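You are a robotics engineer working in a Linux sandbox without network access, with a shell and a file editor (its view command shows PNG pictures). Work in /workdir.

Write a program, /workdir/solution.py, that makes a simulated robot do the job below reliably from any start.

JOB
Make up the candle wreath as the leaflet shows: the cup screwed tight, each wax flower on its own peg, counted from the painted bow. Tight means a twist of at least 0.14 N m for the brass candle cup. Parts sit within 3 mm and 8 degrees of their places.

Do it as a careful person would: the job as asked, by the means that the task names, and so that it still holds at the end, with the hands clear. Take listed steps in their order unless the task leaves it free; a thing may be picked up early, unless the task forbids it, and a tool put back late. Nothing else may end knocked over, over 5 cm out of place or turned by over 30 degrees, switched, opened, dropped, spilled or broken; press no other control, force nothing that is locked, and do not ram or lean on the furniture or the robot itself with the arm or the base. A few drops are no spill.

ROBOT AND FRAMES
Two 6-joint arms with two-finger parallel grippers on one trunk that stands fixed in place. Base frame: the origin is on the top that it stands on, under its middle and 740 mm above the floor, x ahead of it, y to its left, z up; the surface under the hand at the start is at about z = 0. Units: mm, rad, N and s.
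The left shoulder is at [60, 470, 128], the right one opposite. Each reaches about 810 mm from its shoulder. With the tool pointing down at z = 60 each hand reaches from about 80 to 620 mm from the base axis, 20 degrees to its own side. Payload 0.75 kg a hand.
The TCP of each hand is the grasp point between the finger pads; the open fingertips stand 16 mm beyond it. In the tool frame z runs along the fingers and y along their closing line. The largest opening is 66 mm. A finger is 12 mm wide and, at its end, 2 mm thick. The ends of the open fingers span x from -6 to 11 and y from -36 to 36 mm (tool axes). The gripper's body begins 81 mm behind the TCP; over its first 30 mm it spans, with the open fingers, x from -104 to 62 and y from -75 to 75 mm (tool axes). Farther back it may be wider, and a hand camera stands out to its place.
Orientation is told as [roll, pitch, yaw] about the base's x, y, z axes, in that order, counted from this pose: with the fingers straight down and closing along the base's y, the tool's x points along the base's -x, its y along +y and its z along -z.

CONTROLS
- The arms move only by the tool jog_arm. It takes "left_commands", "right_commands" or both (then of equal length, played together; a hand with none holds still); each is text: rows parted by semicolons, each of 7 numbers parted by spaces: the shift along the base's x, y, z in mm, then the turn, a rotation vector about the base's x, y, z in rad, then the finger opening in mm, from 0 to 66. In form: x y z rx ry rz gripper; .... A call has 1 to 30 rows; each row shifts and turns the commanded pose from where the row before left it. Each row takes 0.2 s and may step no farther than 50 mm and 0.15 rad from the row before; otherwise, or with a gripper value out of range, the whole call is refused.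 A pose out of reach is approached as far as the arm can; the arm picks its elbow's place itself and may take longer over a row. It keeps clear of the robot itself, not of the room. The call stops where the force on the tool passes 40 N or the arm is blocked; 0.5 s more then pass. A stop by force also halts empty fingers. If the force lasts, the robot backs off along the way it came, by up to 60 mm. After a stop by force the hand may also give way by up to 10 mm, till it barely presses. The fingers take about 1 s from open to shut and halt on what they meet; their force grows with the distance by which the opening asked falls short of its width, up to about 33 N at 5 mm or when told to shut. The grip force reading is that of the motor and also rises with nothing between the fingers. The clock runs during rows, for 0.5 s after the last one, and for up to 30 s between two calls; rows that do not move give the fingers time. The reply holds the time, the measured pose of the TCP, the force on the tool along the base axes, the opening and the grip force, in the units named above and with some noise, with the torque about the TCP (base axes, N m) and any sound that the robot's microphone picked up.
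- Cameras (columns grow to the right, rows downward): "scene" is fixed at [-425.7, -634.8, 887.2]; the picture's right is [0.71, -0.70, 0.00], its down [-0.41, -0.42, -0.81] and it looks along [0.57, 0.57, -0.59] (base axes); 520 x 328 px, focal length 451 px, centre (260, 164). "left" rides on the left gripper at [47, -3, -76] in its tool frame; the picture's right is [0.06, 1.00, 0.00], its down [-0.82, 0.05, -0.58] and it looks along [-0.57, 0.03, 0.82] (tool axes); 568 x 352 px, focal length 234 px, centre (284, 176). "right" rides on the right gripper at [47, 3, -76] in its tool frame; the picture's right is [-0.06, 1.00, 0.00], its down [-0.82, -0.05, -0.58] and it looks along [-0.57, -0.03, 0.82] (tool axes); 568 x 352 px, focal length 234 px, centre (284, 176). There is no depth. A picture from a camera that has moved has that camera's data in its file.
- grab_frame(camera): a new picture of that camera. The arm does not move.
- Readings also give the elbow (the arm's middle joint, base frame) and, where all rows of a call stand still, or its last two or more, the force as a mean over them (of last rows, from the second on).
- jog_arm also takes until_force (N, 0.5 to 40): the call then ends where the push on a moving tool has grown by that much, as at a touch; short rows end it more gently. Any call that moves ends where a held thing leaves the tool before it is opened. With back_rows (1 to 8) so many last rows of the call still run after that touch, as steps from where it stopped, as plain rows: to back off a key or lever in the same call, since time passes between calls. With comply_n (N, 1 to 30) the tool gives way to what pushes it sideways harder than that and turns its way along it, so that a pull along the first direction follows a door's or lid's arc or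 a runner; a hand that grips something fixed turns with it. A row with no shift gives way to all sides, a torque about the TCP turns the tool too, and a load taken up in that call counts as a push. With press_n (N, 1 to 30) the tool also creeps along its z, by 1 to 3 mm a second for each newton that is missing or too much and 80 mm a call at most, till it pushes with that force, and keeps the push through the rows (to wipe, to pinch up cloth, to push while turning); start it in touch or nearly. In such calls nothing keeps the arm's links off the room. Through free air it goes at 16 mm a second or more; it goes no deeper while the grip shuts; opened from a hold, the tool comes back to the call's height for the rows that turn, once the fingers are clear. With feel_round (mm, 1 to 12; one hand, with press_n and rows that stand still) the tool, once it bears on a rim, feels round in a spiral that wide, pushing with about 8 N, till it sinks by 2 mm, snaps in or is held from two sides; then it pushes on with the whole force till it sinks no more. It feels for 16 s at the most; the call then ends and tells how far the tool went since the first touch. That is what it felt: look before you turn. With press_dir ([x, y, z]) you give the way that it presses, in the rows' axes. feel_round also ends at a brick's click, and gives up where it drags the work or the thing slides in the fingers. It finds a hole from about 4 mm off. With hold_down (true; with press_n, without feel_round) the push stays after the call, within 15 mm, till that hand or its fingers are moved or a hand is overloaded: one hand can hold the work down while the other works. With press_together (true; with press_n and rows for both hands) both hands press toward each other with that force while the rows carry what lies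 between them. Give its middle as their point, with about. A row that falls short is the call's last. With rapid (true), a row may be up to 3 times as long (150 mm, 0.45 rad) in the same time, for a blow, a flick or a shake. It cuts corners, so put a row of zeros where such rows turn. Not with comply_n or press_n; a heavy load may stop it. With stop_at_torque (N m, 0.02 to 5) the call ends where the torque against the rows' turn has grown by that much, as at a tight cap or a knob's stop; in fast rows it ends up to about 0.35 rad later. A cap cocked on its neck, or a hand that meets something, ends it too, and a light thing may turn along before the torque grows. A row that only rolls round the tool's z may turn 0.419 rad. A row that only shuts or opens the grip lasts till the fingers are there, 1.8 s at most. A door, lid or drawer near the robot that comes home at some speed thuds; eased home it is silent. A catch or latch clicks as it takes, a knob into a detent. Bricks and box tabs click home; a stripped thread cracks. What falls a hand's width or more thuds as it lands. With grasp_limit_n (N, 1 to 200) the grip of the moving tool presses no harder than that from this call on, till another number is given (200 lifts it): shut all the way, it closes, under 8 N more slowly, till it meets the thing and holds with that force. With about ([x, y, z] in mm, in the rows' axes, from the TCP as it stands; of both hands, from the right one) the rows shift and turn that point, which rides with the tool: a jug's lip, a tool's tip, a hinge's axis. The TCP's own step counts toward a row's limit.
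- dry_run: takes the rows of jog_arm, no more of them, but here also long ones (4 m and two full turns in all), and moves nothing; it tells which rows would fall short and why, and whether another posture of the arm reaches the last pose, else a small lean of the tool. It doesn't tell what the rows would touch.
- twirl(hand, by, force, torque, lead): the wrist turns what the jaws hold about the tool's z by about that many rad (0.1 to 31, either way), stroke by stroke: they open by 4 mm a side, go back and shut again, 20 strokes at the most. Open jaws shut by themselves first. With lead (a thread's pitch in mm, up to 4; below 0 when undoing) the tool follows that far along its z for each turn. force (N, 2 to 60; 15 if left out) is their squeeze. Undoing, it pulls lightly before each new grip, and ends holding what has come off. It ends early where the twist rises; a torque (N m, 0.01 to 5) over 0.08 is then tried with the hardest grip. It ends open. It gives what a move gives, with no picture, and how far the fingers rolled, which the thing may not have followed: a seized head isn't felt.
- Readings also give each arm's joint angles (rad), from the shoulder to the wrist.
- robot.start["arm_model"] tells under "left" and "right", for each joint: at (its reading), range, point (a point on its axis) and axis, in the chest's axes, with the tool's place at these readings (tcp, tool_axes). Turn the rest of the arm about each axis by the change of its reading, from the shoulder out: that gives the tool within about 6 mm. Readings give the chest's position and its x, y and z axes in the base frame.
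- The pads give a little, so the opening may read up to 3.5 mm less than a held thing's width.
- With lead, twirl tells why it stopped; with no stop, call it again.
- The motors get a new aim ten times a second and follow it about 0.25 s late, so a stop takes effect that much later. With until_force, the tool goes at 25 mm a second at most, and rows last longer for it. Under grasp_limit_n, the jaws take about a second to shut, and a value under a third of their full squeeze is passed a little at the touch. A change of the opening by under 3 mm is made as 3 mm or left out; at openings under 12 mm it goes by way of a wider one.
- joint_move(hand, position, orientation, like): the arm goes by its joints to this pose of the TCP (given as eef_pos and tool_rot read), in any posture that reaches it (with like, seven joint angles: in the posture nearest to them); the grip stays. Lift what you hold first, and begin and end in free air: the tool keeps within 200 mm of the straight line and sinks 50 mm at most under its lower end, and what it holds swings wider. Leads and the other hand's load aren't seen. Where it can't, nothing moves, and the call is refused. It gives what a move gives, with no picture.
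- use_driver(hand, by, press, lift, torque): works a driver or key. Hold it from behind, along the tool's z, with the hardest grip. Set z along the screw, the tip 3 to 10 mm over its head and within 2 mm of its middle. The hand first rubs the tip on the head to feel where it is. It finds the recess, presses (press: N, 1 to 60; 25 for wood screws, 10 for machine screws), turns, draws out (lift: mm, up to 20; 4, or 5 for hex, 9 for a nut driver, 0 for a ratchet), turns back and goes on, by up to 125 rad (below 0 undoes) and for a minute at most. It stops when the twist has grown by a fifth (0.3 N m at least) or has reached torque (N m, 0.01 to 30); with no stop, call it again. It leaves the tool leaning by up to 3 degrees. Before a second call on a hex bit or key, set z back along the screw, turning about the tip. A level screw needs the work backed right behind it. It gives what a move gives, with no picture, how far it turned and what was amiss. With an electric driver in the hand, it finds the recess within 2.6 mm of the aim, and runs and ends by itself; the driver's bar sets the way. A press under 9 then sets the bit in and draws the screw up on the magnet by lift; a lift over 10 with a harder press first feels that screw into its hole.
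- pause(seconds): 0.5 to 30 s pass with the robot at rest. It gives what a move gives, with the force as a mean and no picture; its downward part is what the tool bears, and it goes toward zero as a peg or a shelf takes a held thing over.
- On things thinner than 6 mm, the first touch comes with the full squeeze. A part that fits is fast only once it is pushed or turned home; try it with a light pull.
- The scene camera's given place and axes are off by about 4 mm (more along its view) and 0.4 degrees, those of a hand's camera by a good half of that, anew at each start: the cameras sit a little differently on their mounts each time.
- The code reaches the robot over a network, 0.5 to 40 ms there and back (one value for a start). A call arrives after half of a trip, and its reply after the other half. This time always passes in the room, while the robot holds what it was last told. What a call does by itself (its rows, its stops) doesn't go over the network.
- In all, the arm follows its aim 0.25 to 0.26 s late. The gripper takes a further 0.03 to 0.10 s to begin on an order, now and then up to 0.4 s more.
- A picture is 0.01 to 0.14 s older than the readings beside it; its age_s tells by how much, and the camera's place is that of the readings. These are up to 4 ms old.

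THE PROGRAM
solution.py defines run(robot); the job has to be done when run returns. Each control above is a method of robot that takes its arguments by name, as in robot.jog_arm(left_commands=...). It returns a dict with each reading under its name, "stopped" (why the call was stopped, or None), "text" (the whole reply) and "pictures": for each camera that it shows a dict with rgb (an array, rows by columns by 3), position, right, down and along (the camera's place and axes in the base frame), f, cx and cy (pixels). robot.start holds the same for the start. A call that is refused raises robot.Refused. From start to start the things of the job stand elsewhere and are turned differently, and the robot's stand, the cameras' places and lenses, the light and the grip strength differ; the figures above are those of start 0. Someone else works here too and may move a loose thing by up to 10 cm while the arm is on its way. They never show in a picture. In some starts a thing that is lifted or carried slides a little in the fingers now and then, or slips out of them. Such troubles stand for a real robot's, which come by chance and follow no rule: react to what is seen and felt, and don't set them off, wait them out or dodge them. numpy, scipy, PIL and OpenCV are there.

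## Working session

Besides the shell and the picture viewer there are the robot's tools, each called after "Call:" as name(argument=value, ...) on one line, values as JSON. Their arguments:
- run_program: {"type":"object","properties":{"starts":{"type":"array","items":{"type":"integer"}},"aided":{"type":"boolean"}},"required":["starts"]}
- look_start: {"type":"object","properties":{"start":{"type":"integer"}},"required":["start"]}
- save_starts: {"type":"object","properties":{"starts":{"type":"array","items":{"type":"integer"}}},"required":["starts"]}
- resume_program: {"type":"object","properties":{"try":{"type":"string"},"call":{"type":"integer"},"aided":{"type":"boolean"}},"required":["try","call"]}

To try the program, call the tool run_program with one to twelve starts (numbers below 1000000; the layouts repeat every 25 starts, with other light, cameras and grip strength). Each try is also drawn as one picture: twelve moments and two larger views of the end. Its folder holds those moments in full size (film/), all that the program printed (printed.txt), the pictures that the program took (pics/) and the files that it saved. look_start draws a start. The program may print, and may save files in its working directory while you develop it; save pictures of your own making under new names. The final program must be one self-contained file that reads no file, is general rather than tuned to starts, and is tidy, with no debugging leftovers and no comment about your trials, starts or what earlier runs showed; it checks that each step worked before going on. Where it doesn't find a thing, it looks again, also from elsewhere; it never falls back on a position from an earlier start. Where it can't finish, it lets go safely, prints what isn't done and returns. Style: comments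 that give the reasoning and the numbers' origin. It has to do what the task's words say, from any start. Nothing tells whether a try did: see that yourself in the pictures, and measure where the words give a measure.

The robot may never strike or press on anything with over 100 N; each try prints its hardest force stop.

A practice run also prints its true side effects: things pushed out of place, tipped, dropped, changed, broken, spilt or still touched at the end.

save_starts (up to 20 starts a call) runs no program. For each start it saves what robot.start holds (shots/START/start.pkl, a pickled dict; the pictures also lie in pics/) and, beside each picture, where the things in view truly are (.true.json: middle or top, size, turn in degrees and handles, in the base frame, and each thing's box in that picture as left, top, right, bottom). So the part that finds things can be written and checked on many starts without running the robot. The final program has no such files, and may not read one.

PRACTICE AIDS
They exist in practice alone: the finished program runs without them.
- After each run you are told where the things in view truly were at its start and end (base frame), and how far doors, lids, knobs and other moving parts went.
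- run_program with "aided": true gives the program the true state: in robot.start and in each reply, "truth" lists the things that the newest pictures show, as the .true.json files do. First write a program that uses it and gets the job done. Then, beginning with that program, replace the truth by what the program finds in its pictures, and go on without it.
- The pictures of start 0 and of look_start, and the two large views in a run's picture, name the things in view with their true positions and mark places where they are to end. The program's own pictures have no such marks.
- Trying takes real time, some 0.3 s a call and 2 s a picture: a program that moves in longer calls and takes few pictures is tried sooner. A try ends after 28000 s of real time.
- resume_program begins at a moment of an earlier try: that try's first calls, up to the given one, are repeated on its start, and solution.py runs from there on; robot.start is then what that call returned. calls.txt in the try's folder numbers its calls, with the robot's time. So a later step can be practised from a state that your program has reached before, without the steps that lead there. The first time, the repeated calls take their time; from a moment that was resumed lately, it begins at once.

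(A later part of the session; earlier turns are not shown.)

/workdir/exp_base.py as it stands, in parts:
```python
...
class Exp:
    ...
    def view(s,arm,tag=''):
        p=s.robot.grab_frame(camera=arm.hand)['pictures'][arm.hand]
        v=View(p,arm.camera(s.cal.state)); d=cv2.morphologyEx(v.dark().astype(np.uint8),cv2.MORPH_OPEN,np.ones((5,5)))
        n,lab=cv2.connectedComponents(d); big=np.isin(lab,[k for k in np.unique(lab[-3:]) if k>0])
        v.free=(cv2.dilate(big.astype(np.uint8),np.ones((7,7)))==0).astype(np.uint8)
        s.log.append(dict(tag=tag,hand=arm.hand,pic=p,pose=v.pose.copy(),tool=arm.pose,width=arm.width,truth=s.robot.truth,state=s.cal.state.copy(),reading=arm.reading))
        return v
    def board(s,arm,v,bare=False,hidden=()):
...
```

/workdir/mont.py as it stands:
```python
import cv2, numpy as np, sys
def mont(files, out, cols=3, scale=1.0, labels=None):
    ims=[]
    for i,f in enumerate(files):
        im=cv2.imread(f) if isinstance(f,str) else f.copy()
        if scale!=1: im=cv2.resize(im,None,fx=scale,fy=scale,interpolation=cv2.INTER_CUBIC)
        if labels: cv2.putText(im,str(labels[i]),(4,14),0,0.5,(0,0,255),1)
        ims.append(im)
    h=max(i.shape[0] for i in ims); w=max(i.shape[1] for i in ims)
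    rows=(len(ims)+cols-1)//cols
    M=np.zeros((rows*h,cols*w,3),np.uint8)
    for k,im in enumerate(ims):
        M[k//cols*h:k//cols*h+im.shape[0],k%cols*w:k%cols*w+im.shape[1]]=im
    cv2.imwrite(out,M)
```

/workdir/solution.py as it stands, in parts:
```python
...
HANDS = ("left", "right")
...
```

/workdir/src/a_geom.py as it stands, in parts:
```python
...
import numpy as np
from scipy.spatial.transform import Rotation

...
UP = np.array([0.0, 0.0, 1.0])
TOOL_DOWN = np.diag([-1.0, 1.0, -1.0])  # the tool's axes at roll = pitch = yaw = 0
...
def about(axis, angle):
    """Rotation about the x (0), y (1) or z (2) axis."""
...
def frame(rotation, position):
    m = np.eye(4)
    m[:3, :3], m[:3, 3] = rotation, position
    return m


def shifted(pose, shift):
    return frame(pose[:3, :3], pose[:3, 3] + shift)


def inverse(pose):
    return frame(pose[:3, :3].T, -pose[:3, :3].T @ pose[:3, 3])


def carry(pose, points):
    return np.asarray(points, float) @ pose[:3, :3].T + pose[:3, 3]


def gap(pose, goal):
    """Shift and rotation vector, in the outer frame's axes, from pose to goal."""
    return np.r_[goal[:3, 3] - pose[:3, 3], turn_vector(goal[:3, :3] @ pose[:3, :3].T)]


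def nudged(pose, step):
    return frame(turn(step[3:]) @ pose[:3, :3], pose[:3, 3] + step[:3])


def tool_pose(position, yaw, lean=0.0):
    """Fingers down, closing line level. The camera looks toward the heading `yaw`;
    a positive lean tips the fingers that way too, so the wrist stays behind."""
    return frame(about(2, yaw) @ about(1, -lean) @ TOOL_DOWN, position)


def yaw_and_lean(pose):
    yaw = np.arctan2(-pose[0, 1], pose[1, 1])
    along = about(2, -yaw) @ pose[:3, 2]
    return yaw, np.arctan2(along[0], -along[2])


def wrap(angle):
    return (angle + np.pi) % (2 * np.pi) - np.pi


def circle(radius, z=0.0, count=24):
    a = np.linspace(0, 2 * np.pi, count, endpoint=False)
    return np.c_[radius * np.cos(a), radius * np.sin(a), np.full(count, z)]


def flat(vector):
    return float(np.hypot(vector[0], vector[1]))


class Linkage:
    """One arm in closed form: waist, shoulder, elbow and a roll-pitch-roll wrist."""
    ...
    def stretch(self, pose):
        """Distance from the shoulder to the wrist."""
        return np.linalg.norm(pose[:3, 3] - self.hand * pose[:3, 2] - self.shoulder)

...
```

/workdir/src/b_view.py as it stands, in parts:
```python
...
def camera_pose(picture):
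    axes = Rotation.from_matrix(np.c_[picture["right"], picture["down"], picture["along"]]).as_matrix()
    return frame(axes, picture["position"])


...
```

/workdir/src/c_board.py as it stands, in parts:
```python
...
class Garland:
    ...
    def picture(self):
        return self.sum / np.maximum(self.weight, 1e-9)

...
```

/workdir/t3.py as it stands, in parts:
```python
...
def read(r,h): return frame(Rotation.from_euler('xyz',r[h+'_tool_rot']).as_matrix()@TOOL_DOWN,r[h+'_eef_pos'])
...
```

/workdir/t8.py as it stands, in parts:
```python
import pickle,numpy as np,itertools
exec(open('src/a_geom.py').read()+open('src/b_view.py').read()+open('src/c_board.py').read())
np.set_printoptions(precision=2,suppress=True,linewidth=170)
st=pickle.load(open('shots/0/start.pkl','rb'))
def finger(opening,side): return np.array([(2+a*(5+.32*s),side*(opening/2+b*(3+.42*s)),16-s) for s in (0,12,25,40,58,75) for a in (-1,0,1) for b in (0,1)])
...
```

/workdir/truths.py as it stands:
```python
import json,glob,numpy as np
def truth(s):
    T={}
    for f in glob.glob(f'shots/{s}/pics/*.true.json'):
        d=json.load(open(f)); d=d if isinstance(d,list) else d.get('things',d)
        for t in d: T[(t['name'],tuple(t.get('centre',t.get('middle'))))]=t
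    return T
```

```bash
cd /workdir; cat > t9.py <<'E'
import numpy as np,pickle
from truths import truth
exec(open('src/a_geom.py').read())
for s in range(25):
    T=list(truth(s).values())
    P=[t for t in T if any(k in t['name'] for k in('rose','succ','peony','daisy','blossom','cup','ring','pillar')) ]
    b=[t for t in T if 'board' in t['name']]
    g=min(flat(np.subtract(a['centre'],c['centre']))-a['size'][0]/2-c['size'][0]/2 for i,a in enumerate(P) for c in P[:i])
    gb=min(flat(np.subtract(a['centre'],b[0]['centre']))-a['size'][0]/2-104 for a in P) if b else None
    print(s,len(P),round(g),gb and round(gb),b and b[0]['centre'][:2],[ (t['name'],t['centre'],t['size']) for t in T if t not in P and t not in b and 'leaflet' not in t['name']])
st=pickle.load(open('shots/0/start.pkl','rb')); L=Linkage(st,'left'); print(L.upper,L.fore,L.hand,L.low,L.high,L.shoulder)
E
python3 t9.py | cut -c1-260
```

```text
0 12 22 36 [354.0, 106.0] []
1 12 39 39 [272.0, 52.0] [('tall upright', [365.0, -537.0, 107.0], [16.0, 16.0, 198.0]), ('short upright', [315.0, -537.0, 65.0], [16.0, 16.0, 114.0])]
2 12 34 91 [298.0, 253.0] [('tall upright', [465.0, -393.0, 107.0], [16.0, 16.0, 198.0]), ('short upright', [415.0, -393.0, 65.0], [16.0, 16.0, 114.0]), ('tall upright', [465.0, -337.0, 107.0], [16.0, 16.0, 198.0])]
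3 12 54 55 [406.0, 179.0] [('tall upright', [465.0, -437.0, 107.0], [16.0, 16.0, 198.0]), ('short upright', [415.0, -437.0, 65.0], [16.0, 16.0, 114.0])]
4 12 46 55 [175.0, 37.0] [('tall upright', [365.0, -537.0, 107.0], [16.0, 16.0, 198.0]), ('short upright', [315.0, -537.0, 65.0], [16.0, 16.0, 114.0])]
5 12 36 35 [333.0, 35.0] [('tall upright', [465.0, -537.0, 107.0], [16.0, 16.0, 198.0]), ('short upright', [415.0, -537.0, 65.0], [16.0, 16.0, 114.0])]
6 12 48 49 [277.0, -28.0] [('tall upright', [415.0, -587.0, 107.0], [16.0, 16.0, 198.0]), ('short upright', [365.0, -587.0, 65.0], [16.0, 16.0, 114.0])]
7 12 50 36 [308.0, 8.0] [('tall upright', [415.0, -587.0, 107.0], [16.0, 16.0, 198.0]), ('short upright', [365.0, -587.0, 65.0], [16.0, 16.0, 114.0])]
8 12 23 24 [310.0, 110.0] [('tall upright', [415.0, -487.0, 107.0], [16.0, 16.0, 198.0]), ('short upright', [365.0, -487.0, 65.0], [16.0, 16.0, 114.0])]
9 11 47 78 [351.0, 56.0] []
10 12 36 58 [366.0, 72.0] []
11 12 51 36 [416.0, 21.0] [('tall upright', [465.0, -537.0, 107.0], [16.0, 16.0, 198.0]), ('short upright', [415.0, -537.0, 65.0], [16.0, 16.0, 114.0])]
12 12 31 63 [329.0, 12.0] [('tall upright', [415.0, -587.0, 107.0], [16.0, 16.0, 198.0]), ('short upright', [365.0, -587.0, 65.0], [16.0, 16.0, 114.0]), ('tall upright', [415.0, -643.0, 107.0], [16.0, 16.0, 198.0])]
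13 12 27 79 [357.0, 23.0] [('tall upright', [415.0, -587.0, 107.0], [16.0, 16.0, 198.0])]
14 12 39 88 [268.0, 113.0] [('tall upright', [465.0, -437.0, 107.0], [16.0, 16.0, 198.0]), ('short upright', [415.0, -437.0, 65.0], [16.0, 16.0, 114.0])]
15 12 31 48 [387.0, 48.0] []
16 12 25 53 [310.0, 10.0] [('tall upright', [415.0, -587.0, 107.0], [16.0, 16.0, 198.0]), ('short upright', [365.0, -587.0, 65.0], [16.0, 16.0, 114.0])]
17 11 67 29 [335.0, 9.0] [('tall upright', [415.0, -587.0, 107.0], [16.0, 16.0, 198.0]), ('short upright', [365.0, -587.0, 65.0], [16.0, 16.0, 114.0]), ('header sign', [240.0, -600.0, 31.0], [120.0, 6.0, 50.0])]
18 11 52 65 [310.0, -46.0] [('tall upright', [415.0, -587.0, 107.0], [16.0, 16.0, 198.0]), ('short upright', [365.0, -587.0, 65.0], [16.0, 16.0, 114.0]), ('tall upright', [415.0, -643.0, 107.0], [16.0, 16.0, 198.0])]
19 12 42 46 [281.0, 37.0] [('tall upright', [415.0, -587.0, 107.0], [16.0, 16.0, 198.0]), ('short upright', [365.0, -587.0, 65.0], [16.0, 16.0, 114.0])]
20 12 36 53 [381.0, 92.0] []
21 12 27 37 [260.0, 10.0] [('tall upright', [365.0, -587.0, 107.0], [16.0, 16.0, 198.0]), ('short upright', [315.0, -587.0, 65.0], [16.0, 16.0, 114.0])]
22 11 25 22 [310.0, 60.0] [('tall upright', [415.0, -537.0, 107.0], [16.0, 16.0, 198.0])]
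23 12 41 31 [360.0, 60.0] [('tall upright', [465.0, -537.0, 107.0], [16.0, 16.0, 198.0]), ('short upright', [415.0, -537.0, 65.0], [16.0, 16.0, 114.0])]
24 12 25 58 [242.0, 19.0] [('tall upright', [365.0, -537.0, 107.0], [16.0, 16.0, 198.0]), ('tall upright', [365.0, -593.0, 107.0], [16.0, 16.0, 198.0])]
305.88646586601385 299.94481159039907 199.7238844004392 [-3.05433    -1.61931083 -1.73176396 -3.05433    -1.83342205 -3.05433   ] [3.05433    1.41755917 1.34001604 3.05433    2.19828795 3.05433   ] [ 60.2 470.  127.9]
```

```bash
cd /workdir; mkdir -p old && cp src/*.py old/ && rm src/b_view.py src/c_board.py src/e_arm.py
python3 - <<'E'
import pickle
L=pickle.load(open('runs/010_start7/log.pkl','rb'))
p=L[8]['pic']; print({k:v for k,v in p.items() if k!='rgb'})
print(L[8]['truth'][0])
E
cat > src/b_things.py <<'E'


# ------------------------------------------------------------------ the kit

class Kind:
    """A kind of part, as a body of revolution. `profile` lists (radius, height) from the foot up,
    `grip` is the TCP's height over the foot, and `colour` is (red, yellow) as View counts them."""

    def __init__(self, name, profile, grip, colour):
        self.name, self.profile, self.grip, self.colour = name, profile, grip, np.array(colour)
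        self.radius, self.height = np.max(profile, axis=0)
        self.outline = np.concatenate([circle(radius, z) for radius, z in profile])


ROSE = Kind("rose", [(18, 0), (18, 11), (19.5, 28), (12, 40)], 18.5, (0.80, -0.45))
PEONY = Kind("peony", [(18, 0), (18, 11), (20.5, 20), (10, 32)], 18.5, (0.01, -0.81))
SUCCULENT = Kind("succulent", [(17, 0), (17, 11), (18.5, 18), (8, 30)], 18.5, (-0.60, 0.12))
DAISY = Kind("daisy", [(18, 0), (18, 11), (20.5, 16), (8, 21)], 18.5, (0.26, 0.23))
BLOSSOM = Kind("blossom", [(18, 0), (18, 11), (19.5, 18), (8, 24)], 18.5, (-0.62, -0.65))
CUP = Kind("cup", [(10, 0), (23, 10), (23, 26)], 27.0, (0.10, 0.42))
RING = Kind("drip ring", [(29, 0), (29, 12)], 18.5, (-0.17, -0.31))
CANDLE = Kind("candle", [(19, 0), (19, 78)], 50.0, (-0.15, -0.18))
FLOWERS = (ROSE, PEONY, SUCCULENT, DAISY, BLOSSOM)
KINDS = FLOWERS + (CUP, RING, CANDLE)

# The board's frame has its origin on its top at the stud, and x toward the bow.
BOARD_TOP, BOARD_RADIUS, PEG_HEIGHT = 20.0, 104.0, 9.0
PEG_ANGLES = np.radians(38.0 + 35.5 * np.arange(9))
PEGS = np.c_[77.5 * np.cos(PEG_ANGLES), 77.5 * np.sin(PEG_ANGLES), np.zeros(9)]


def level_pose(x, y, yaw, z=0.0):
    return frame(about(2, yaw), [x, y, z])


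class Seat:
    """Where a part's foot belongs in the board's frame. It meets its peg or bore `entry` mm higher."""

    def __init__(self, name, kind, place, entry):
        self.name, self.kind, self.place, self.entry = name, kind, np.array(place, float), entry


# The leaflet's flowers, counter-clockwise from the bow as seen from above.
PEG_SEATS = [Seat(f"{kind.name} on peg {k + 1}", kind, PEGS[k], PEG_HEIGHT) for k, kind in enumerate(
    (ROSE, SUCCULENT, PEONY, DAISY, SUCCULENT, ROSE, BLOSSOM, SUCCULENT, PEONY))]
CUP_SEAT = Seat("cup on the stud", CUP, (0, 0, 4.0), 5.0)  # on the thread's start, 3.5 turns from home
RING_SEAT = Seat("drip ring on the cup", RING, (0, 0, 26.5), 0.0)
CANDLE_SEAT = Seat("candle in the cup", CANDLE, (0, 0, 15.0), 23.5)

# The leaflet's frame has its origin in the middle of its front edge, and x toward its back.
LEAFLET_HALF, LEAFLET_DEPTH, LEAFLET_TOP, LEAFLET_SLANT = 210.0, 193.0, 265.0, np.radians(30.0)


class Part:
    def __init__(self, kind, foot):
        self.kind, self.foot = kind, np.array(foot, float)


class Room:
    """What is known to stand on the table, and how near the arm comes to it."""

    # The robot's own pedestals as upright cylinders (x, y, radius, top), and its camera pole.
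    PEDESTALS = [(0, 0, 45, 60), (60, 470, 110, 45), (60, 470, 75, 200), (60, -470, 110, 45), (60, -470, 75, 200)]
    POLE = np.array([-175.0, 0.0, 575.0])

    def __init__(self):
        self.board = self.leaflet = None
        self.loose, self.fitted = [], []

    def posts(self, without=None):
        """Everything round, as upright cylinders."""
        parts = [part for part in self.loose if part is not without]
        posts = list(self.PEDESTALS)
        if self.board is not None:
            parts += [Part(seat.kind, carry(self.board, seat.place)) for seat in self.fitted if seat is not without]
            posts.append((*self.board[:2, 3], BOARD_RADIUS, BOARD_TOP - 8))
            posts += [(*carry(self.board, seat.place)[:2], 4, BOARD_TOP + PEG_HEIGHT)
                      for seat in PEG_SEATS if seat is not without]
        return np.array(posts + [(*part.foot[:2], part.kind.radius, part.foot[2] + part.kind.height) for part in parts])

    @property
    def wall(self):
        """A wall may stand on the left, beyond the parts and the left pedestal."""
        return max([575.0] + [part.foot[1] + 150 for part in self.loose])

    def clearance(self, points, posts):
        """The least distance from these points to anything."""
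        aside = np.hypot(points[:, :1] - posts[:, 0], points[:, 1:2] - posts[:, 1]) - posts[:, 2]
        least = np.maximum(aside, points[:, 2:] - posts[:, 3]).min()
        along = np.clip(points @ self.POLE / (self.POLE @ self.POLE), 0, 1)
        pole = np.linalg.norm(points - np.outer(along, self.POLE), axis=1).min() - 35
        least = min(least, pole, self.wall - points[:, 1].max())
        if self.leaflet is not None:
            x, y, z = carry(inverse(self.leaflet), points).T
            face = z * np.sin(LEAFLET_SLANT) - x * np.cos(LEAFLET_SLANT)
            outside = np.max([face, x - LEAFLET_DEPTH, np.abs(y) - LEAFLET_HALF, z - LEAFLET_TOP], axis=0)
            least = min(least, outside.min() - 5)
        return least
E
cat > src/e_arm.py <<'E'


# ------------------------------------------------------------------ the arms

def finger_points(opening, side):
    """One finger in the tool's frame: a pyramid that widens from its tip."""
    return np.array([(2 + across * (5 + 0.32 * up), side * (opening / 2 + outer * (3 + 0.42 * up)), 16 - up)
                     for up in (0, 5, 10, 15, 20, 26, 32, 40, 50, 62, 75) for across in (-1, 0, 1) for outer in (0, 1)])


# The gripper's body with its camera, and the wrist behind it.
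BODY = np.array([(x, side * y, z) for z in (-81, -130) for side in (-1, 1)
                 for x, y in ((-104, 0), (-104, 35), (-75, 55), (-45, 75), (0, 75), (45, 75), (62, 25), (62, 0))]
                + list(circle(45, -220, 8)))


def hand_points(opening):
    return np.r_[finger_points(opening, 1), finger_points(opening, -1), BODY]


class Arm:
    """Moves one arm to true poses, allowing for its joints' zeros and friction."""

    # How far each joint trails its command while it turns, in rad (half the dead band at a reversal).
    TRAIL = np.array([0.003, 0.009, 0.006, 0.0012, 0.0028, 0.0025])
    REACH = 598.0  # from shoulder to wrist; the straight arm has 606

    def __init__(self, robot, hand, calibration):
        self.robot, self.hand, self.calibration = robot, hand, calibration
        self.side = 1 if hand == "left" else -1
        self.slots = slice(0, 12) if hand == "left" else slice(12, 24)
        self.link = Linkage(robot.start, hand)
        self.trail = np.zeros(6)
        self.opening = 66.0
        self.load = None
        self.take(robot.start)
        self.mount = inverse(self.reading) @ camera_pose(robot.start["pictures"][hand])

    def take(self, reply):
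        self.reply = reply
        rotation = Rotation.from_euler("xyz", reply[self.hand + "_tool_rot"]).as_matrix() @ TOOL_DOWN
        self.reading = frame(rotation, reply[self.hand + "_eef_pos"])
        self.joints = self.link.joints(self.reading)
        self.width = reply[self.hand + "_width"]
        return reply["stopped"] if "stopped" in reply else None

    @property
    def zeros(self):
        return self.calibration.state[self.slots][:6]

    @property
    def pose(self):
        return self.link.pose(self.joints + self.zeros)

    def lens(self, state):
        """The camera's pose in the tool's frame under a state of the calibration."""
        return nudged(self.mount, state[self.slots][6:])

    def camera(self, joints, state):
        return self.link.pose(joints + state[self.slots][:6]) @ self.lens(state)

    # Paths are straight in (heading, radius, height, yaw less heading, lean) about the shoulder.
    # They then swing round the pedestal and keep the wrist's roll within its range.

    def heading(self, point):
        return np.arctan2(point[1] - self.link.shoulder[1], point[0] - self.link.shoulder[0])

    def polar(self, pose):
        yaw, lean = yaw_and_lean(pose)
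        heading = self.heading(pose[:3, 3])
        return np.array([heading, flat(pose[:3, 3] - self.link.shoulder), pose[2, 3], wrap(yaw - heading), lean])

    def within_reach(self, pose, reach=REACH):
        out = about(2, self.heading(pose[:3, 3]))[:, 0]
        for _ in range(4):
            pose = shifted(pose, -out * max(0.0, self.link.stretch(pose) - reach))
        return pose

    def pose_at(self, polar):
        heading, radius, z, yaw, lean = polar
        place = self.link.shoulder * [1, 1, 0] + about(2, heading)[:, 0] * radius + UP * z
        return self.within_reach(tool_pose(place, heading + yaw, lean))

    def path(self, corners, step=38.0):
        poses = []
        for start, end in zip(corners, corners[1:]):
            heading, radius, z, yaw, lean = end - start
            length = np.linalg.norm([heading * max(start[1], end[1]), radius, z])
            count = int(np.ceil(max(length / step, np.hypot(abs(yaw) + abs(heading), lean) / 0.13) - 0.01))
            poses += [self.pose_at(start + (end - start) * (k + 1) / count) for k in range(count)]
        return poses

    def strain(self, pose):
        """0 for an easy posture; 1 at the edge of what the arm does well."""
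        q = self.link.joints(pose)
        return max(0.0, (self.link.stretch(pose) - 560) / 32, (0.6 - q[4]) / 0.3, (q[4] - 1.9) / 0.22,
                   (abs(q[5]) - 2.5) / 0.35, (q[2] - 1.0) / 0.25, (-0.6 - q[1]) / 0.4)

    def points(self, pose, shape):
        """The hand's shape at this pose, with the elbow's corner, which stands out behind the upper arm."""
        q = self.link.joints(pose)
        elbow = self.link.shoulder + about(2, q[0]) @ about(1, q[1] - 0.2) @ UP * 300
        return np.r_[carry(pose, shape), [elbow + [0, 50, 0]]]

    def jog(self, rows, **options):
        """Plays rows of shifts and turns. Returns why it stopped, or None."""
        counts = [int(max(np.linalg.norm(row[:3]) / 49.5, np.linalg.norm(row[3:]) / 0.148)) + 1 for row in rows]
        rows = [row / count for row, count in zip(rows, counts) for _ in range(count)]
        for first in range(0, len(rows), 30):
            text = "; ".join(" ".join(f"{v:.5f}" for v in (*row, self.opening)) for row in rows[first:first + 30])
            stopped = self.take(self.robot.jog_arm(**{self.hand + "_commands": text}, **options))
            if stopped:
                return stopped
        return None

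    def drive(self, path, **options):
        """Goes through joint readings. Rows are relative to the command, which leads each joint by its trail."""
        joints, trail, rows = self.joints, self.trail, []
        command = self.link.pose(joints + trail)
        for goal in path:
            turning = np.abs(goal - joints) > 0.0005
            trail = np.where(turning, np.sign(goal - joints) * self.TRAIL, trail)
            joints = np.where(turning, goal, joints)
            rows.append(gap(command, self.link.pose(joints + trail)))
            command = self.link.pose(joints + trail)
        stopped = self.jog(rows, **options)
        self.trail = np.zeros(6) if stopped else np.clip(joints + trail - self.joints, -self.TRAIL, self.TRAIL)
        return stopped

    def follow(self, poses, **options):
        """Goes through true poses and comes to rest."""
        return self.drive([self.link.joints(pose) - self.zeros for pose in poses + poses[-1:]], **options)

    def move(self, goal, step=38.0):
        return self.follow(self.path([self.polar(self.pose), self.polar(goal)], step))

    def fine_step(self, shift, point, level=False):
        """Joint readings that shift a point of the tool a little. The heavy joints stick and jump,
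        so the wrist's light ones do the sideways part, and the shoulder only the height."""
        q = self.joints + self.zeros
        used = [3 if abs(np.sin(q[4])) > 0.5 else 0, 4] + ([] if level else [1])
        here = carry(self.link.pose(q), point)
        lever = np.array([(carry(self.link.pose(q + np.eye(6)[j] * 1e-4), point) - here) / 1e-4 for j in used]).T
        joints = self.joints.copy()
        joints[used] += np.linalg.solve(lever[:len(used)], shift[:len(used)])
        return joints

    def settle(self, goal, point=(0, 0, 0), tolerance=0.5, height=1.5):
        """Corrects until a point of the tool is that near its goal, sideways and in height. Returns the miss."""
        for attempt in range(11):
            miss = carry(goal, point) - carry(self.pose, point)
            coarse = flat(miss) > 4 or abs(miss[2]) > 12 or np.linalg.norm(gap(self.pose, goal)[3:]) > 0.035
            if attempt == 10 or not coarse and flat(miss) < tolerance and abs(miss[2]) < height:
                return miss
            if coarse:
                self.move(goal)
            else:
                self.drive([self.fine_step(miss, point, level=abs(miss[2]) < height)])

    def grip(self, opening, **options):
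        self.opening = opening
        return self.jog([np.zeros(6)], **options)
E
cat > src/f_plan.py <<'E'


# ------------------------------------------------------------------ planning

CRUISE = 92.0  # fingertips and load pass over the candle, the tallest loose thing, wherever it stands
LEANS = (0.0, 0.15, -0.15, 0.3, -0.3, 0.45, -0.45)
HOPELESS = 20.0  # a cost from which on a plan isn't tried


def route(room, arm, goal, shape):
    """Poses that take the hand's shape to the goal: up, across and down, drawn in or raised if need be."""
    start, end = arm.polar(arm.pose), arm.polar(goal)
    posts = room.posts()
    floor = max(CRUISE - (shape @ pose[2, :3]).min() for pose in (arm.pose, goal))
    best = None
    for rise, inner, outer in ((0, 0, 900), (0, 300, 900), (0, 0, 480), (50, 300, 420), (100, 330, 360), (160, 360, 360)):
        corners = [start]
        for corner, order in ((start, 1), (end, -1)):
            raised = np.r_[corner[:2], max(corner[2], floor), corner[3:]]
            drawn = np.r_[corner[0], np.clip(corner[1], inner, outer), raised[2] + rise, corner[3:]]
            corners += [raised, drawn][::order]
        between = arm.path(corners[1:])
        room_left = min([room.clearance(arm.points(pose, shape), posts) for pose in between], default=np.inf)
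        if best is None or room_left > best[0] + 3:
            best = room_left, corners + [end]
        if room_left > 10:
            break
    return arm.path(best[1])


def stance(room, arm, foot, kind, lean, opening, without):
    """The yaw at which this arm best holds a part that stands at `foot`. Returns its cost and the pose."""
    shape, posts = hand_points(opening), room.posts(without)
    posts = posts[np.hypot(*(posts[:, :2] - foot[:2]).T) - posts[:, 2] < 260]
    best = (np.inf, None)
    for yaw in sorted(np.linspace(-2.7, 2.7, 55), key=abs):
        pose = tool_pose(foot + UP * kind.grip, arm.heading(foot) + yaw, lean)
        strain = arm.strain(pose)
        cost = 0.2 * abs(yaw) + 8 * lean**2 + 3 * strain**2
        if strain < 1 and cost < best[0]:
            room_left = room.clearance(arm.points(pose, shape), posts)
            cost += max(0.0, 8 - room_left) ** 2 / 4
            best = min(best, (cost, pose), key=lambda option: option[0])
    return best
E
```

```text
{'position': array([ 420.4, -297.4,  157. ]), 'right': array([-0.3525,  0.9352, -0.0325]), 'down': array([0.7346, 0.2981, 0.6096]), 'along': array([ 0.5798,  0.191 , -0.7921]), 'f': 233.9, 'cx': 284.0, 'cy': 176.0, 'age_s': 0.037}
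{'name': 'wreath board', 'centre': [308.0, 8.0, 15.0], 'size': [208.0, 208.0, 29.0], 'yaw': -88.0, 'tilt': 0, 'foot_top_z': [0.0, 29.0]}
```

```bash
cd /workdir; cat > src/c_view.py <<'E'


# ------------------------------------------------------------------ pictures

def camera_pose(picture):
    axes = Rotation.from_matrix(np.c_[picture["right"], picture["down"], picture["along"]]).as_matrix()
    return frame(axes, picture["position"])


def blur(image, sigma):
    return cv2.GaussianBlur(np.asarray(image, np.float32), (0, 0), sigma)


class View:
    """A picture, where it was taken from, and its colours.

    Colours are log ratios less those of the table's wood in the same picture:
    red = ln(R/G), yellow = ln(G/B), light = ln(brightness). That cancels exposure
    and colour cast, and shadows change only `light`."""

    def __init__(self, picture, pose):
        self.pose = pose
        self.focal = picture["f"]
        self.middle = np.array([picture["cx"], picture["cy"]]) - 0.5  # pixel centres at whole numbers
        rgb = blur(picture["rgb"], 0.6) + 8  # 8 keeps the grain of dark pixels in bounds
        red, yellow = np.log(rgb[..., 0] / rgb[..., 1]), np.log(rgb[..., 1] / rgb[..., 2])
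        light = np.log(rgb.mean(2))
        wood = (red > 0.05) & (red < 0.45) & (yellow > 0.25) & (yellow < 0.65) & (light > 4.3)
        if wood.sum() < 500:
            wood[:] = True
        self.red, self.yellow, self.light = (c - np.median(c[wood]) for c in (red, yellow, light))
        self.free = np.ones(light.shape, np.uint8)  # 0 where the hand or its load is in the way

    def project(self, points):
        local = (np.asarray(points, float) - self.pose[:3, 3]) @ self.pose[:3, :3]
        return self.middle + self.focal * local[..., :2] / np.maximum(local[..., 2:], 1.0)

    def on_plane(self, pixels, z):
        """Where the rays through these pixels meet the level plane at height z."""
        pixels = np.asarray(pixels, float)
        rays = np.concatenate([(pixels - self.middle) / self.focal, np.ones_like(pixels[..., :1])], -1)
        rays = rays @ self.pose[:3, :3].T
        return self.pose[:3, 3] + rays * (z - self.pose[2, 3]) / np.minimum(rays[..., 2:], -1e-3)

    def scale(self, points):
        """Pixels for each mm at these points."""
        return self.focal / np.maximum((points - self.pose[:3, 3]) @ self.pose[:3, 2], 1.0)

    def sample(self, image, points):
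        """The image at a table of points in space; 0 outside the picture."""
        at = np.clip(self.project(points), -9, 9999).astype(np.float32)
        return cv2.remap(np.asarray(image, np.float32), at[..., 0], at[..., 1], cv2.INTER_LINEAR)

    def shape(self, points, margin=0):
        """Mask of the convex outline of the points, widened by `margin` pixels."""
        mask = np.zeros_like(self.free)
        at = np.clip(self.project(points), -20000, 20000).astype(np.float32)
        cv2.fillConvexPoly(mask, np.round(cv2.convexHull(at) * 16).astype(np.int32), 1, shift=4)
        return cv2.dilate(mask, np.ones((2 * margin + 1,) * 2, np.uint8)) > 0

    def wood(self):
        return np.hypot(self.red, self.yellow) < 0.17

    def green(self):
        return -self.red + 0.4 * self.yellow > 0.25

    def white(self):
        return (self.yellow < -0.14) & (self.yellow > -0.55) & (self.red > -0.36) & (self.red < 0.05) & (self.light > -0.4)

    def dark(self):
        """The robot's near-black plastic and the painted bow."""
        return (self.light < -0.5) & (self.red > -0.4) & (self.red < 0.1) & (self.yellow > -0.7) & (self.yellow < -0.1)
E
cat > src/d_find.py <<'E'


# ------------------------------------------------------------------ finding things

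def best_fit(view, model, guess, span, step):
    """Searches (x, y, yaw) within `span` of `guess` for the place where a model fits best.
    The model lists (points, evidence); evidence is an image that is positive where such a
    point may lie. The search starts at `step` (mm, rad) and refines. Returns place and score."""
    step, span = np.array([step[0], step[0], step[1]]), np.array(span, float)
    best = (np.array(guess, float), -np.inf)
    for _ in range(4):
        x, y, yaws = (c + s * np.arange(-round(h / s), round(h / s) + 1) for c, h, s in zip(best[0], span, step))
        shifts = np.array([(a, b, 0) for a in x for b in y])
        for yaw in yaws:
            for some in np.array_split(shifts, len(shifts) // 2000 + 1):
                score = sum(view.sample(evidence, some[:, None] + points @ about(2, yaw).T).mean(1)
                            for points, evidence in model)
                if score.max() > best[1]:
                    best = (np.r_[some[score.argmax(), :2], yaw], float(score.max()))
        span, step = step, step / 2
    return best


def leaflet_point(across, up):
    """A point of the leaflet's face, `up` mm along its slant."""
    return up * np.sin(LEAFLET_SLANT), across, up * np.cos(LEAFLET_SLANT)


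def find_leaflet(view, guess, span):
    """Its white lower margin and ends, with bare table before and beside them."""
    margin = [leaflet_point(y, up) for y in np.linspace(-205, 205, 24) for up in (4, 12)]
    ends = [leaflet_point(y, up) for y in (-205, 205) for up in np.linspace(10, 150, 8)]
    before = [(x, y, 0) for y in np.linspace(-230, 230, 24) for x in (-4, -14)]
    beside = [(x, y, 0) for y in (-226, -216, 216, 226) for x in (-4, 2, 8)]
    paper = (2.0 * view.white() - 1) * view.free * ~view.dark()
    table = (2.0 * view.wood() - 1) * view.free * ~view.dark()
    model = [(np.array(margin), 0.4 * paper), (np.array(ends), 0.1 * paper),
             (np.array(before), 0.3 * table), (np.array(beside), 0.2 * table)]
    place, score = best_fit(view, model, guess, span, (8.0, 0.05))
    return level_pose(*place), score


def find_board(view, room, guess, span):
    """The garland's ring on plain wood, with the dark bow in it."""
    free = view.free * ~leaflet_shape(view, room)
    wood, dark = view.wood(), view.dark()
    ring = np.concatenate([circle(r, BOARD_TOP, 30) @ about(2, r) for r in (71, 77.5, 84)])
    bare = np.concatenate([circle(r, BOARD_TOP, 20) for r in (50, 102)])
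    bow = np.array([(r * np.cos(a), r * np.sin(a), BOARD_TOP) for r in (76, 82, 88) for a in (-0.16, -0.08, 0, 0.08, 0.16)])
    model = [(ring, (1.4 * view.green() - 0.4 * wood) * free), (bare, -1.0 * view.green() * free), (bow, 0.3 * dark * free)]
    place, score = best_fit(view, model, guess, span, (8.0, 0.2))
    return place, score


def leaflet_shape(view, room):
    if room.leaflet is None:
        return np.zeros(view.free.shape, bool)
    corners = [leaflet_point(y, up) for y in (-LEAFLET_HALF, LEAFLET_HALF) for up in (0, LEAFLET_TOP / np.cos(LEAFLET_SLANT))]
    corners += [(LEAFLET_DEPTH, y, 0) for y in (-LEAFLET_HALF, LEAFLET_HALF)]
    return view.shape(carry(room.leaflet, corners), 2)


PEG_MIDDLES = PEGS + [0, 0, 4.3]  # the middle of a chamfered peg's outline


def find_pegs(view, board, gate):
    """The pegs that show within `gate` mm of where this board pose puts them: their numbers and pixels."""
    count, labels, stats, middles = cv2.connectedComponentsWithStats(view.white().astype(np.uint8), connectivity=4)
    cut = np.r_[0, labels[view.free == 0], labels[[0, -1]].ravel(), labels[:, [0, -1]].ravel()]
    whole = np.setdiff1d(np.arange(count), cut)
    points = carry(board, PEG_MIDDLES)
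    numbers, pixels = [], []
    for k, (at, scale) in enumerate(zip(view.project(points), view.scale(points))):
        size = stats[whole, cv2.CC_STAT_AREA] / scale**2  # a peg shows 50 to 110 mm^2
        miss = np.where((size > 35) & (size < 170), np.linalg.norm(middles[whole] - at, axis=1) / scale, np.inf)
        if miss.min(initial=np.inf) < gate:
            numbers.append(k)
            pixels.append(middles[whole[miss.argmin()]])
    return np.array(numbers, int), np.array(pixels).reshape(-1, 2)


class Calibration:
    """Kalman filter for what makes the readings untrue (six joint zeros and the camera's seat,
    for each arm) together with the board's place, against which they are measured."""

    # Spreads before the first look: the zeros add up to the stated 2 to 6 degrees at the hand.
    ARM = np.r_[np.radians([1.3, 0.8, 1.0, 2.2, 2.2, 3.0]), [2.5] * 3, np.radians([0.25] * 3)]
    BOARD = np.array([40.0, 40.0, 0.3])
    JITTER = np.array([0.2] * 3 + [0.0015] * 3)  # what the model leaves unexplained in one picture's pose
    NOISE = 0.3  # pixels

    def __init__(self):
        self.state = np.zeros(27)
        self.spread = np.diag(np.r_[self.ARM, self.ARM, self.BOARD] ** 2)

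    def forget_board(self, place):
        self.state[24:] = place
        self.spread[24:], self.spread[:, 24:] = 0, 0
        self.spread[24:, 24:] = np.diag(self.BOARD**2)

    def fit(self, arm, view, numbers, pixels):
        """The state and spread that these pegs lead to, how surprising they are, and their misses."""
        def predict(x):
            view.pose = nudged(arm.camera(view.joints, x), x[27:])
            return view.project(carry(level_pose(*x[24:27], BOARD_TOP), PEG_MIDDLES[numbers])).ravel()

        x = prior = np.r_[self.state, np.zeros(6)]
        spread = block_diag(self.spread, np.diag(self.JITTER**2))
        for _ in range(5):
            here = predict(x)
            slope = np.array([(predict(x + step) - here) / 1e-4 for step in np.eye(33) * 1e-4]).T
            news = pixels.ravel() - here + slope @ (x - prior)
            weight = np.linalg.inv(slope @ spread @ slope.T + self.NOISE**2 * np.eye(len(here)))
            x = prior + spread @ slope.T @ weight @ news
        misses = np.linalg.norm(pixels - predict(x).reshape(-1, 2), axis=1)
        spread = spread - spread @ slope.T @ weight @ slope @ spread
        return x[:27], spread[:27, :27], news @ weight @ news, misses

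    def learn(self, arm, view, place, numbers, pixels):
        """Takes in the pegs of one picture, in which the board seems to lie at `place`."""
        learnt, moved = False, False
        while len(numbers) >= 5 and not learnt:
            state, spread, surprise, misses = self.fit(arm, view, numbers, pixels)
            print("     fit", len(numbers), round(surprise, 1), misses.max().round(2))
            if surprise > 100 and not moved:  # ten times the spread: someone has moved the board
                self.forget_board(place)
                moved = True
            elif misses.max() > 4 * self.NOISE:
                numbers, pixels = (np.delete(a, misses.argmax(), axis=0) for a in (numbers, pixels))
            else:
                self.state, self.spread, learnt = state, spread, True
        view.pose = arm.camera(view.joints, self.state)
        return learnt
E
sed -i 's/^from scipy.spatial.transform import Rotation/from scipy.linalg import block_diag\nfrom scipy.spatial.transform import Rotation/' src/a_geom.py
cat > lib.py <<'E'
import glob,pickle,time,sys
exec(''.join(open(f).read() for f in sorted(glob.glob('/workdir/src/*.py'))))
from mont import mont
np.set_printoptions(precision=2,suppress=True,linewidth=190)
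def true_leaflet(T):
    t=[t for t in T if 'leaflet' in t['name']]
    if not t: return None
    t=t[0]; P=level_pose(*t['centre'][:2],np.radians(t['yaw']+90)); return shifted(P,-96*P[:3,0])
def true_board(T):
    t=[t for t in T if 'board' in t['name']]
    return np.r_[t[0]['centre'][:2],np.radians(t[0]['yaw']-90)] if t else None
E
cat > t10.py <<'E'
from lib import *
from truths import truth
for s in range(25):
    st=pickle.load(open(f'shots/{s}/start.pkl','rb')); T=list(truth(s).values()); p=st['pictures']['scene']
    v=View(p,camera_pose(p)); room=Room(); t=time.time()
    L,sc=find_leaflet(v,(500,100,0),(160,320,.2)); room.leaflet=L; t1=time.time()
    b,sb=find_board(v,room,(300,100,0),(300,400,np.pi)); e=b-true_board(T)
    print(s,gap(true_leaflet(T),L)[[0,1,5]]*[1,1,57],round(sc,2),'|',np.r_[e[:2],wrap(e[2])*57],round(sb,2),round(t1-t,1),round(time.time()-t1,1))
E
python3 t10.py
```

```text
0 [-3.01  7.32 -0.43] 0.66 | [-2.   -1.    6.37] 0.85 0.2 2.4
1 [-7.72 -4.7   0.91] 0.64 | [  -5.     -6.   -134.06] 0.91 0.2 2.0Traceback (most recent call last):
  File "/workdir/t10.py", line 8, in <module>
    print(s,gap(true_leaflet(T),L)[[0,1,5]]*[1,1,57],round(sc,2),'|',np.r_[e[:2],wrap(e[2])*57],round(sb,2),round(t1-t,1),round(time.time()-t1,1))
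            ~~~^^^^^^^^^^^^^^^^^^^
  File "<string>", line 50, in gap
TypeError: 'NoneType' object is not subscriptable
```

```bash
cd /workdir; cat > src/g_job.py <<'E'


# ------------------------------------------------------------------ the job

class Job:
    # Looks at the board as (yaw from the heading, lean, distance). Far-apart wrist angles tell the joints' zeros apart.
    BOARD_LOOKS = ((0.8, 0.3, 300), (-0.8, 0.3, 300), (2.6, -0.6, 200), (-1.7, -0.6, 240), (1.7, -0.6, 240),
                   (0.0, 0.45, 380), (0.4, 0.6, 450), (-0.4, 0.6, 450), (0.0, 0.0, 260))
    # Looks at the left half of the table as (x, y, z, yaw); together they cover the arm's reach.
    TABLE_LOOKS = ((180, 30, 260, 0.2), (130, 220, 320, -0.3), (300, 380, 320, 1.15), (300, 380, 260, 0.15))

    def __init__(self, robot):
        self.robot = robot
        self.calibration = Calibration()
        self.arms = [Arm(robot, hand, self.calibration) for hand in HANDS]
        self.room = Room()

    def blank_view(self, arm, picture, joints):
        view = View(picture, arm.camera(joints, self.calibration.state))
        view.joints = joints
        tool = arm.link.pose(joints + arm.zeros)
        for side in (-1, 1):
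            view.free[view.shape(carry(tool, finger_points(arm.width, side)), 2)] = 0
        return view

    def look(self, arm):
        picture = self.robot.grab_frame(camera=arm.hand)["pictures"][arm.hand]
        arm.joints = arm.link.joints(camera_pose(picture) @ inverse(arm.mount))
        return self.blank_view(arm, picture, arm.joints)

    def travel(self, arm, goal):
        for other in self.arms:
            if other is not arm and not other.parked:
                self.park(other)
        arm.parked = False
        return arm.follow(route(self.room, arm, goal, hand_points(arm.opening)))

    def park(self, arm):
        arm.follow(route(self.room, arm, tool_pose([300, 440 * arm.side, 260], 0), hand_points(arm.opening)))
        arm.parked = True

    def aimed(self, arm, point, yaw, lean, distance):
        """The pose in which the camera looks at the point from that far, drawn in to an easy reach."""
        pose = tool_pose([0, 0, 0], arm.heading(point) + yaw, lean)
        camera = pose @ arm.mount
        return arm.within_reach(shifted(pose, point - camera[:3, 3] - camera[:3, 2] * distance), 580)

    def calibrate(self, arm):
        good = 0
        for yaw, lean, distance in self.BOARD_LOOKS:
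            place = self.calibration.state[24:]
            self.room.board = level_pose(*place, BOARD_TOP)
            pose = self.aimed(arm, self.room.board[:3, 3], -yaw * arm.side, lean, distance)
            trial = self.blank_view(arm, self.robot.start["pictures"][arm.hand], arm.link.joints(pose) - arm.zeros)
            in_sight = trial.sample(trial.free, carry(self.room.board, PEG_MIDDLES)[None]).sum()
            room_left = self.room.clearance(arm.points(pose, hand_points(66)), self.room.posts())
            print("  look", arm.hand, yaw, lean, distance, in_sight, round(room_left), round(arm.strain(pose), 2))
            if in_sight < 6 or room_left < 25 or arm.strain(pose) > 1:
                continue
            self.travel(arm, pose)
            view = self.look(arm)
            seen, score = find_board(view, self.room, place, (120, 120, 0.8))
            numbers, pixels = find_pegs(view, level_pose(*seen, BOARD_TOP), 16)
            print("    board", seen - place, round(score, 2), numbers)
            good += self.calibration.learn(arm, view, seen, numbers, pixels)
            if good == 5:
                break
        self.room.board = level_pose(*self.calibration.state[24:], BOARD_TOP)
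        return good
E
sed -i 's/        self.load = None/        self.load = None\n        self.parked = False/' src/e_arm.py
cat > exp_base.py <<'E'

import pickle, traceback, sys
np.set_printoptions(precision=2,suppress=True,linewidth=190,threshold=100000)
class Spy:
    def __init__(s,robot): s.r=robot; s.start=robot.start; s.Refused=robot.Refused; s.truth=robot.start.get('truth'); s.n=0; s.t=0; s.known={}; s.pic=None
    def __getattr__(s,name):
        def call(**kw):
            r=getattr(s.r,name)(**kw); s.n+=1; s.t=r.get('t',s.t)
            if name=='grab_frame': s.truth=r.get('truth'); s.pic=r['pictures'][kw['camera']]
            else:
                odd=[l for l in r['text'].split('\n') if not l.startswith(('t:','left_','right_','chest','left joints','right joints','every row'))]
                if odd or r['stopped']: print('   #',s.n,name,r.get('t'),r['stopped'],odd)
            return r
        return call
def true_leaflet(T):
    t=[t for t in T if 'leaflet' in t['name']]
    if not t: return None
    t=t[0]; P=level_pose(*t['centre'][:2],np.radians(t['yaw']+90)); return shifted(P,-96*P[:3,0])
def true_board(T):
    t=[t for t in T if 'board' in t['name']]
    return np.r_[t[0]['centre'][:2],np.radians(t[0]['yaw']-90)] if t else None
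def true_kind(t):
    for k in KINDS[::-1]:
        if t['name'].endswith(k.name): return k
class Exp(Job):
    def __init__(s,robot):
        Job.__init__(s,Spy(robot)); s.log=[]; s.tag=''
    def record(s,hand,**kw):
        p=dict(s.robot.pic); p['rgb']=cv2.imencode('.png',np.asarray(p['rgb']))[1]
        s.log.append(dict(tag=s.tag,hand=hand,pic=p,truth=s.robot.truth,state=s.calibration.state.copy(),t=s.robot.t,n=s.robot.n,**kw))
    def look(s,arm):
        v=Job.look(s,arm); s.record(arm.hand,joints=arm.joints.copy(),width=arm.width,pose=v.pose.copy(),tool=arm.pose); return v
    def scene(s):
        s.robot.grab_frame(camera='scene'); s.tag='scene'; s.record('scene')
    def true(s,n,near=None):
        T=[t for t in s.robot.truth if t['name'].endswith(n)]
        if near is not None: T.sort(key=lambda t:flat(np.array(t['centre'][:2])-near[:2]))
        return T[0] if T else None
    def show(s,a,msg,goal=None):
        print(msg,'t',a.reply['t'],'p',a.pose[:3,3],'' if goal is None else gap(goal,a.pose)*[1,1,1,57,57,57],'F',a.reply[a.hand+'_force'],'M',a.reply[a.hand+'_wrist_torque'],'w',a.width,a.reply[a.hand+'_grasp_force'])
    def tell(s,*names,near=None):
        for n in names:
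            t=s.true(n,near); print('    truth',n,t and (t['centre'],t['yaw'],t['tilt'],t['foot_top_z']))
def run(robot):
    x=Exp(robot)
    try: experiment(x)
    except Exception: traceback.print_exc(file=sys.stdout)
    pickle.dump(dict(start=robot.start,log=x.log,state=x.calibration.state,spread=x.calibration.spread),open('log.pkl','wb'))
E
cat > exp.py <<'E'
def experiment(x):
    for a in x.arms: x.park(a)
    x.scene(); T=x.robot.truth
    v=View(x.robot.pic,camera_pose(x.robot.pic))
    x.room.leaflet,sc=find_leaflet(v,(500,100,0),(160,320,.2))
    if true_leaflet(T) is not None:
        e=gap(true_leaflet(T),x.room.leaflet); print('leaflet',e[[0,1,5]]*[1,1,57],sc)
        if flat(e)>20: x.room.leaflet=true_leaflet(T)
    b,sb=find_board(v,x.room,(300,100,0),(300,400,np.pi)); e=b-true_board(T); e[2]=wrap(e[2]); print('board',e*[1,1,57],sb)
    if flat(e)>20 or abs(e[2])>.3: b=true_board(T)
    x.calibration.forget_board(b)
    parts={}
    def note():
        for t in x.robot.truth:
            if true_kind(t): parts[tuple(t['centre'][:2])]=true_kind(t)
    note()
    for a in x.arms:
        x.tag='calibrate'; print(a.hand,x.calibrate(a),np.degrees(a.zeros),x.calibration.state[a.slots][6:9],'t',x.robot.t)
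        x.tag='survey'
        for X,Y,Z,yaw in x.TABLE_LOOKS:
            x.travel(a,tool_pose([X,Y*a.side,Z],yaw*a.side,-.3)); x.look(a); note()
    print('board',x.calibration.state[24:]*[1,1,57],true_board(x.log[-5]['truth']),'t',x.robot.t)
    x.room.loose=[Part(k,[*p,0]) for p,k in parts.items()]
    for a in x.arms[::-1]:
        for p in sorted(x.room.loose,key=lambda p:p.foot[1]):
            if (p.foot[1]>30)!=(a.side>0): continue
            c,G=min((stance(x.room,a,p.foot,p.kind,l,66,p) for l in LEANS),key=lambda o:o[0])
            print(p.kind.name,p.foot,c,G is not None and a.polar(G))
            if G is None: continue
            x.tag='over '+p.kind.name; x.travel(a,a.within_reach(shifted(G,UP*(p.kind.height+16+22-p.kind.grip)))); x.look(a)
    print('t',x.robot.t)
E
cat > mk.sh <<'E'
cat src/*.py exp_base.py exp.py > solution.py
E
sh mk.sh; python3 -c "import solution"
```

```text
(no output)
```

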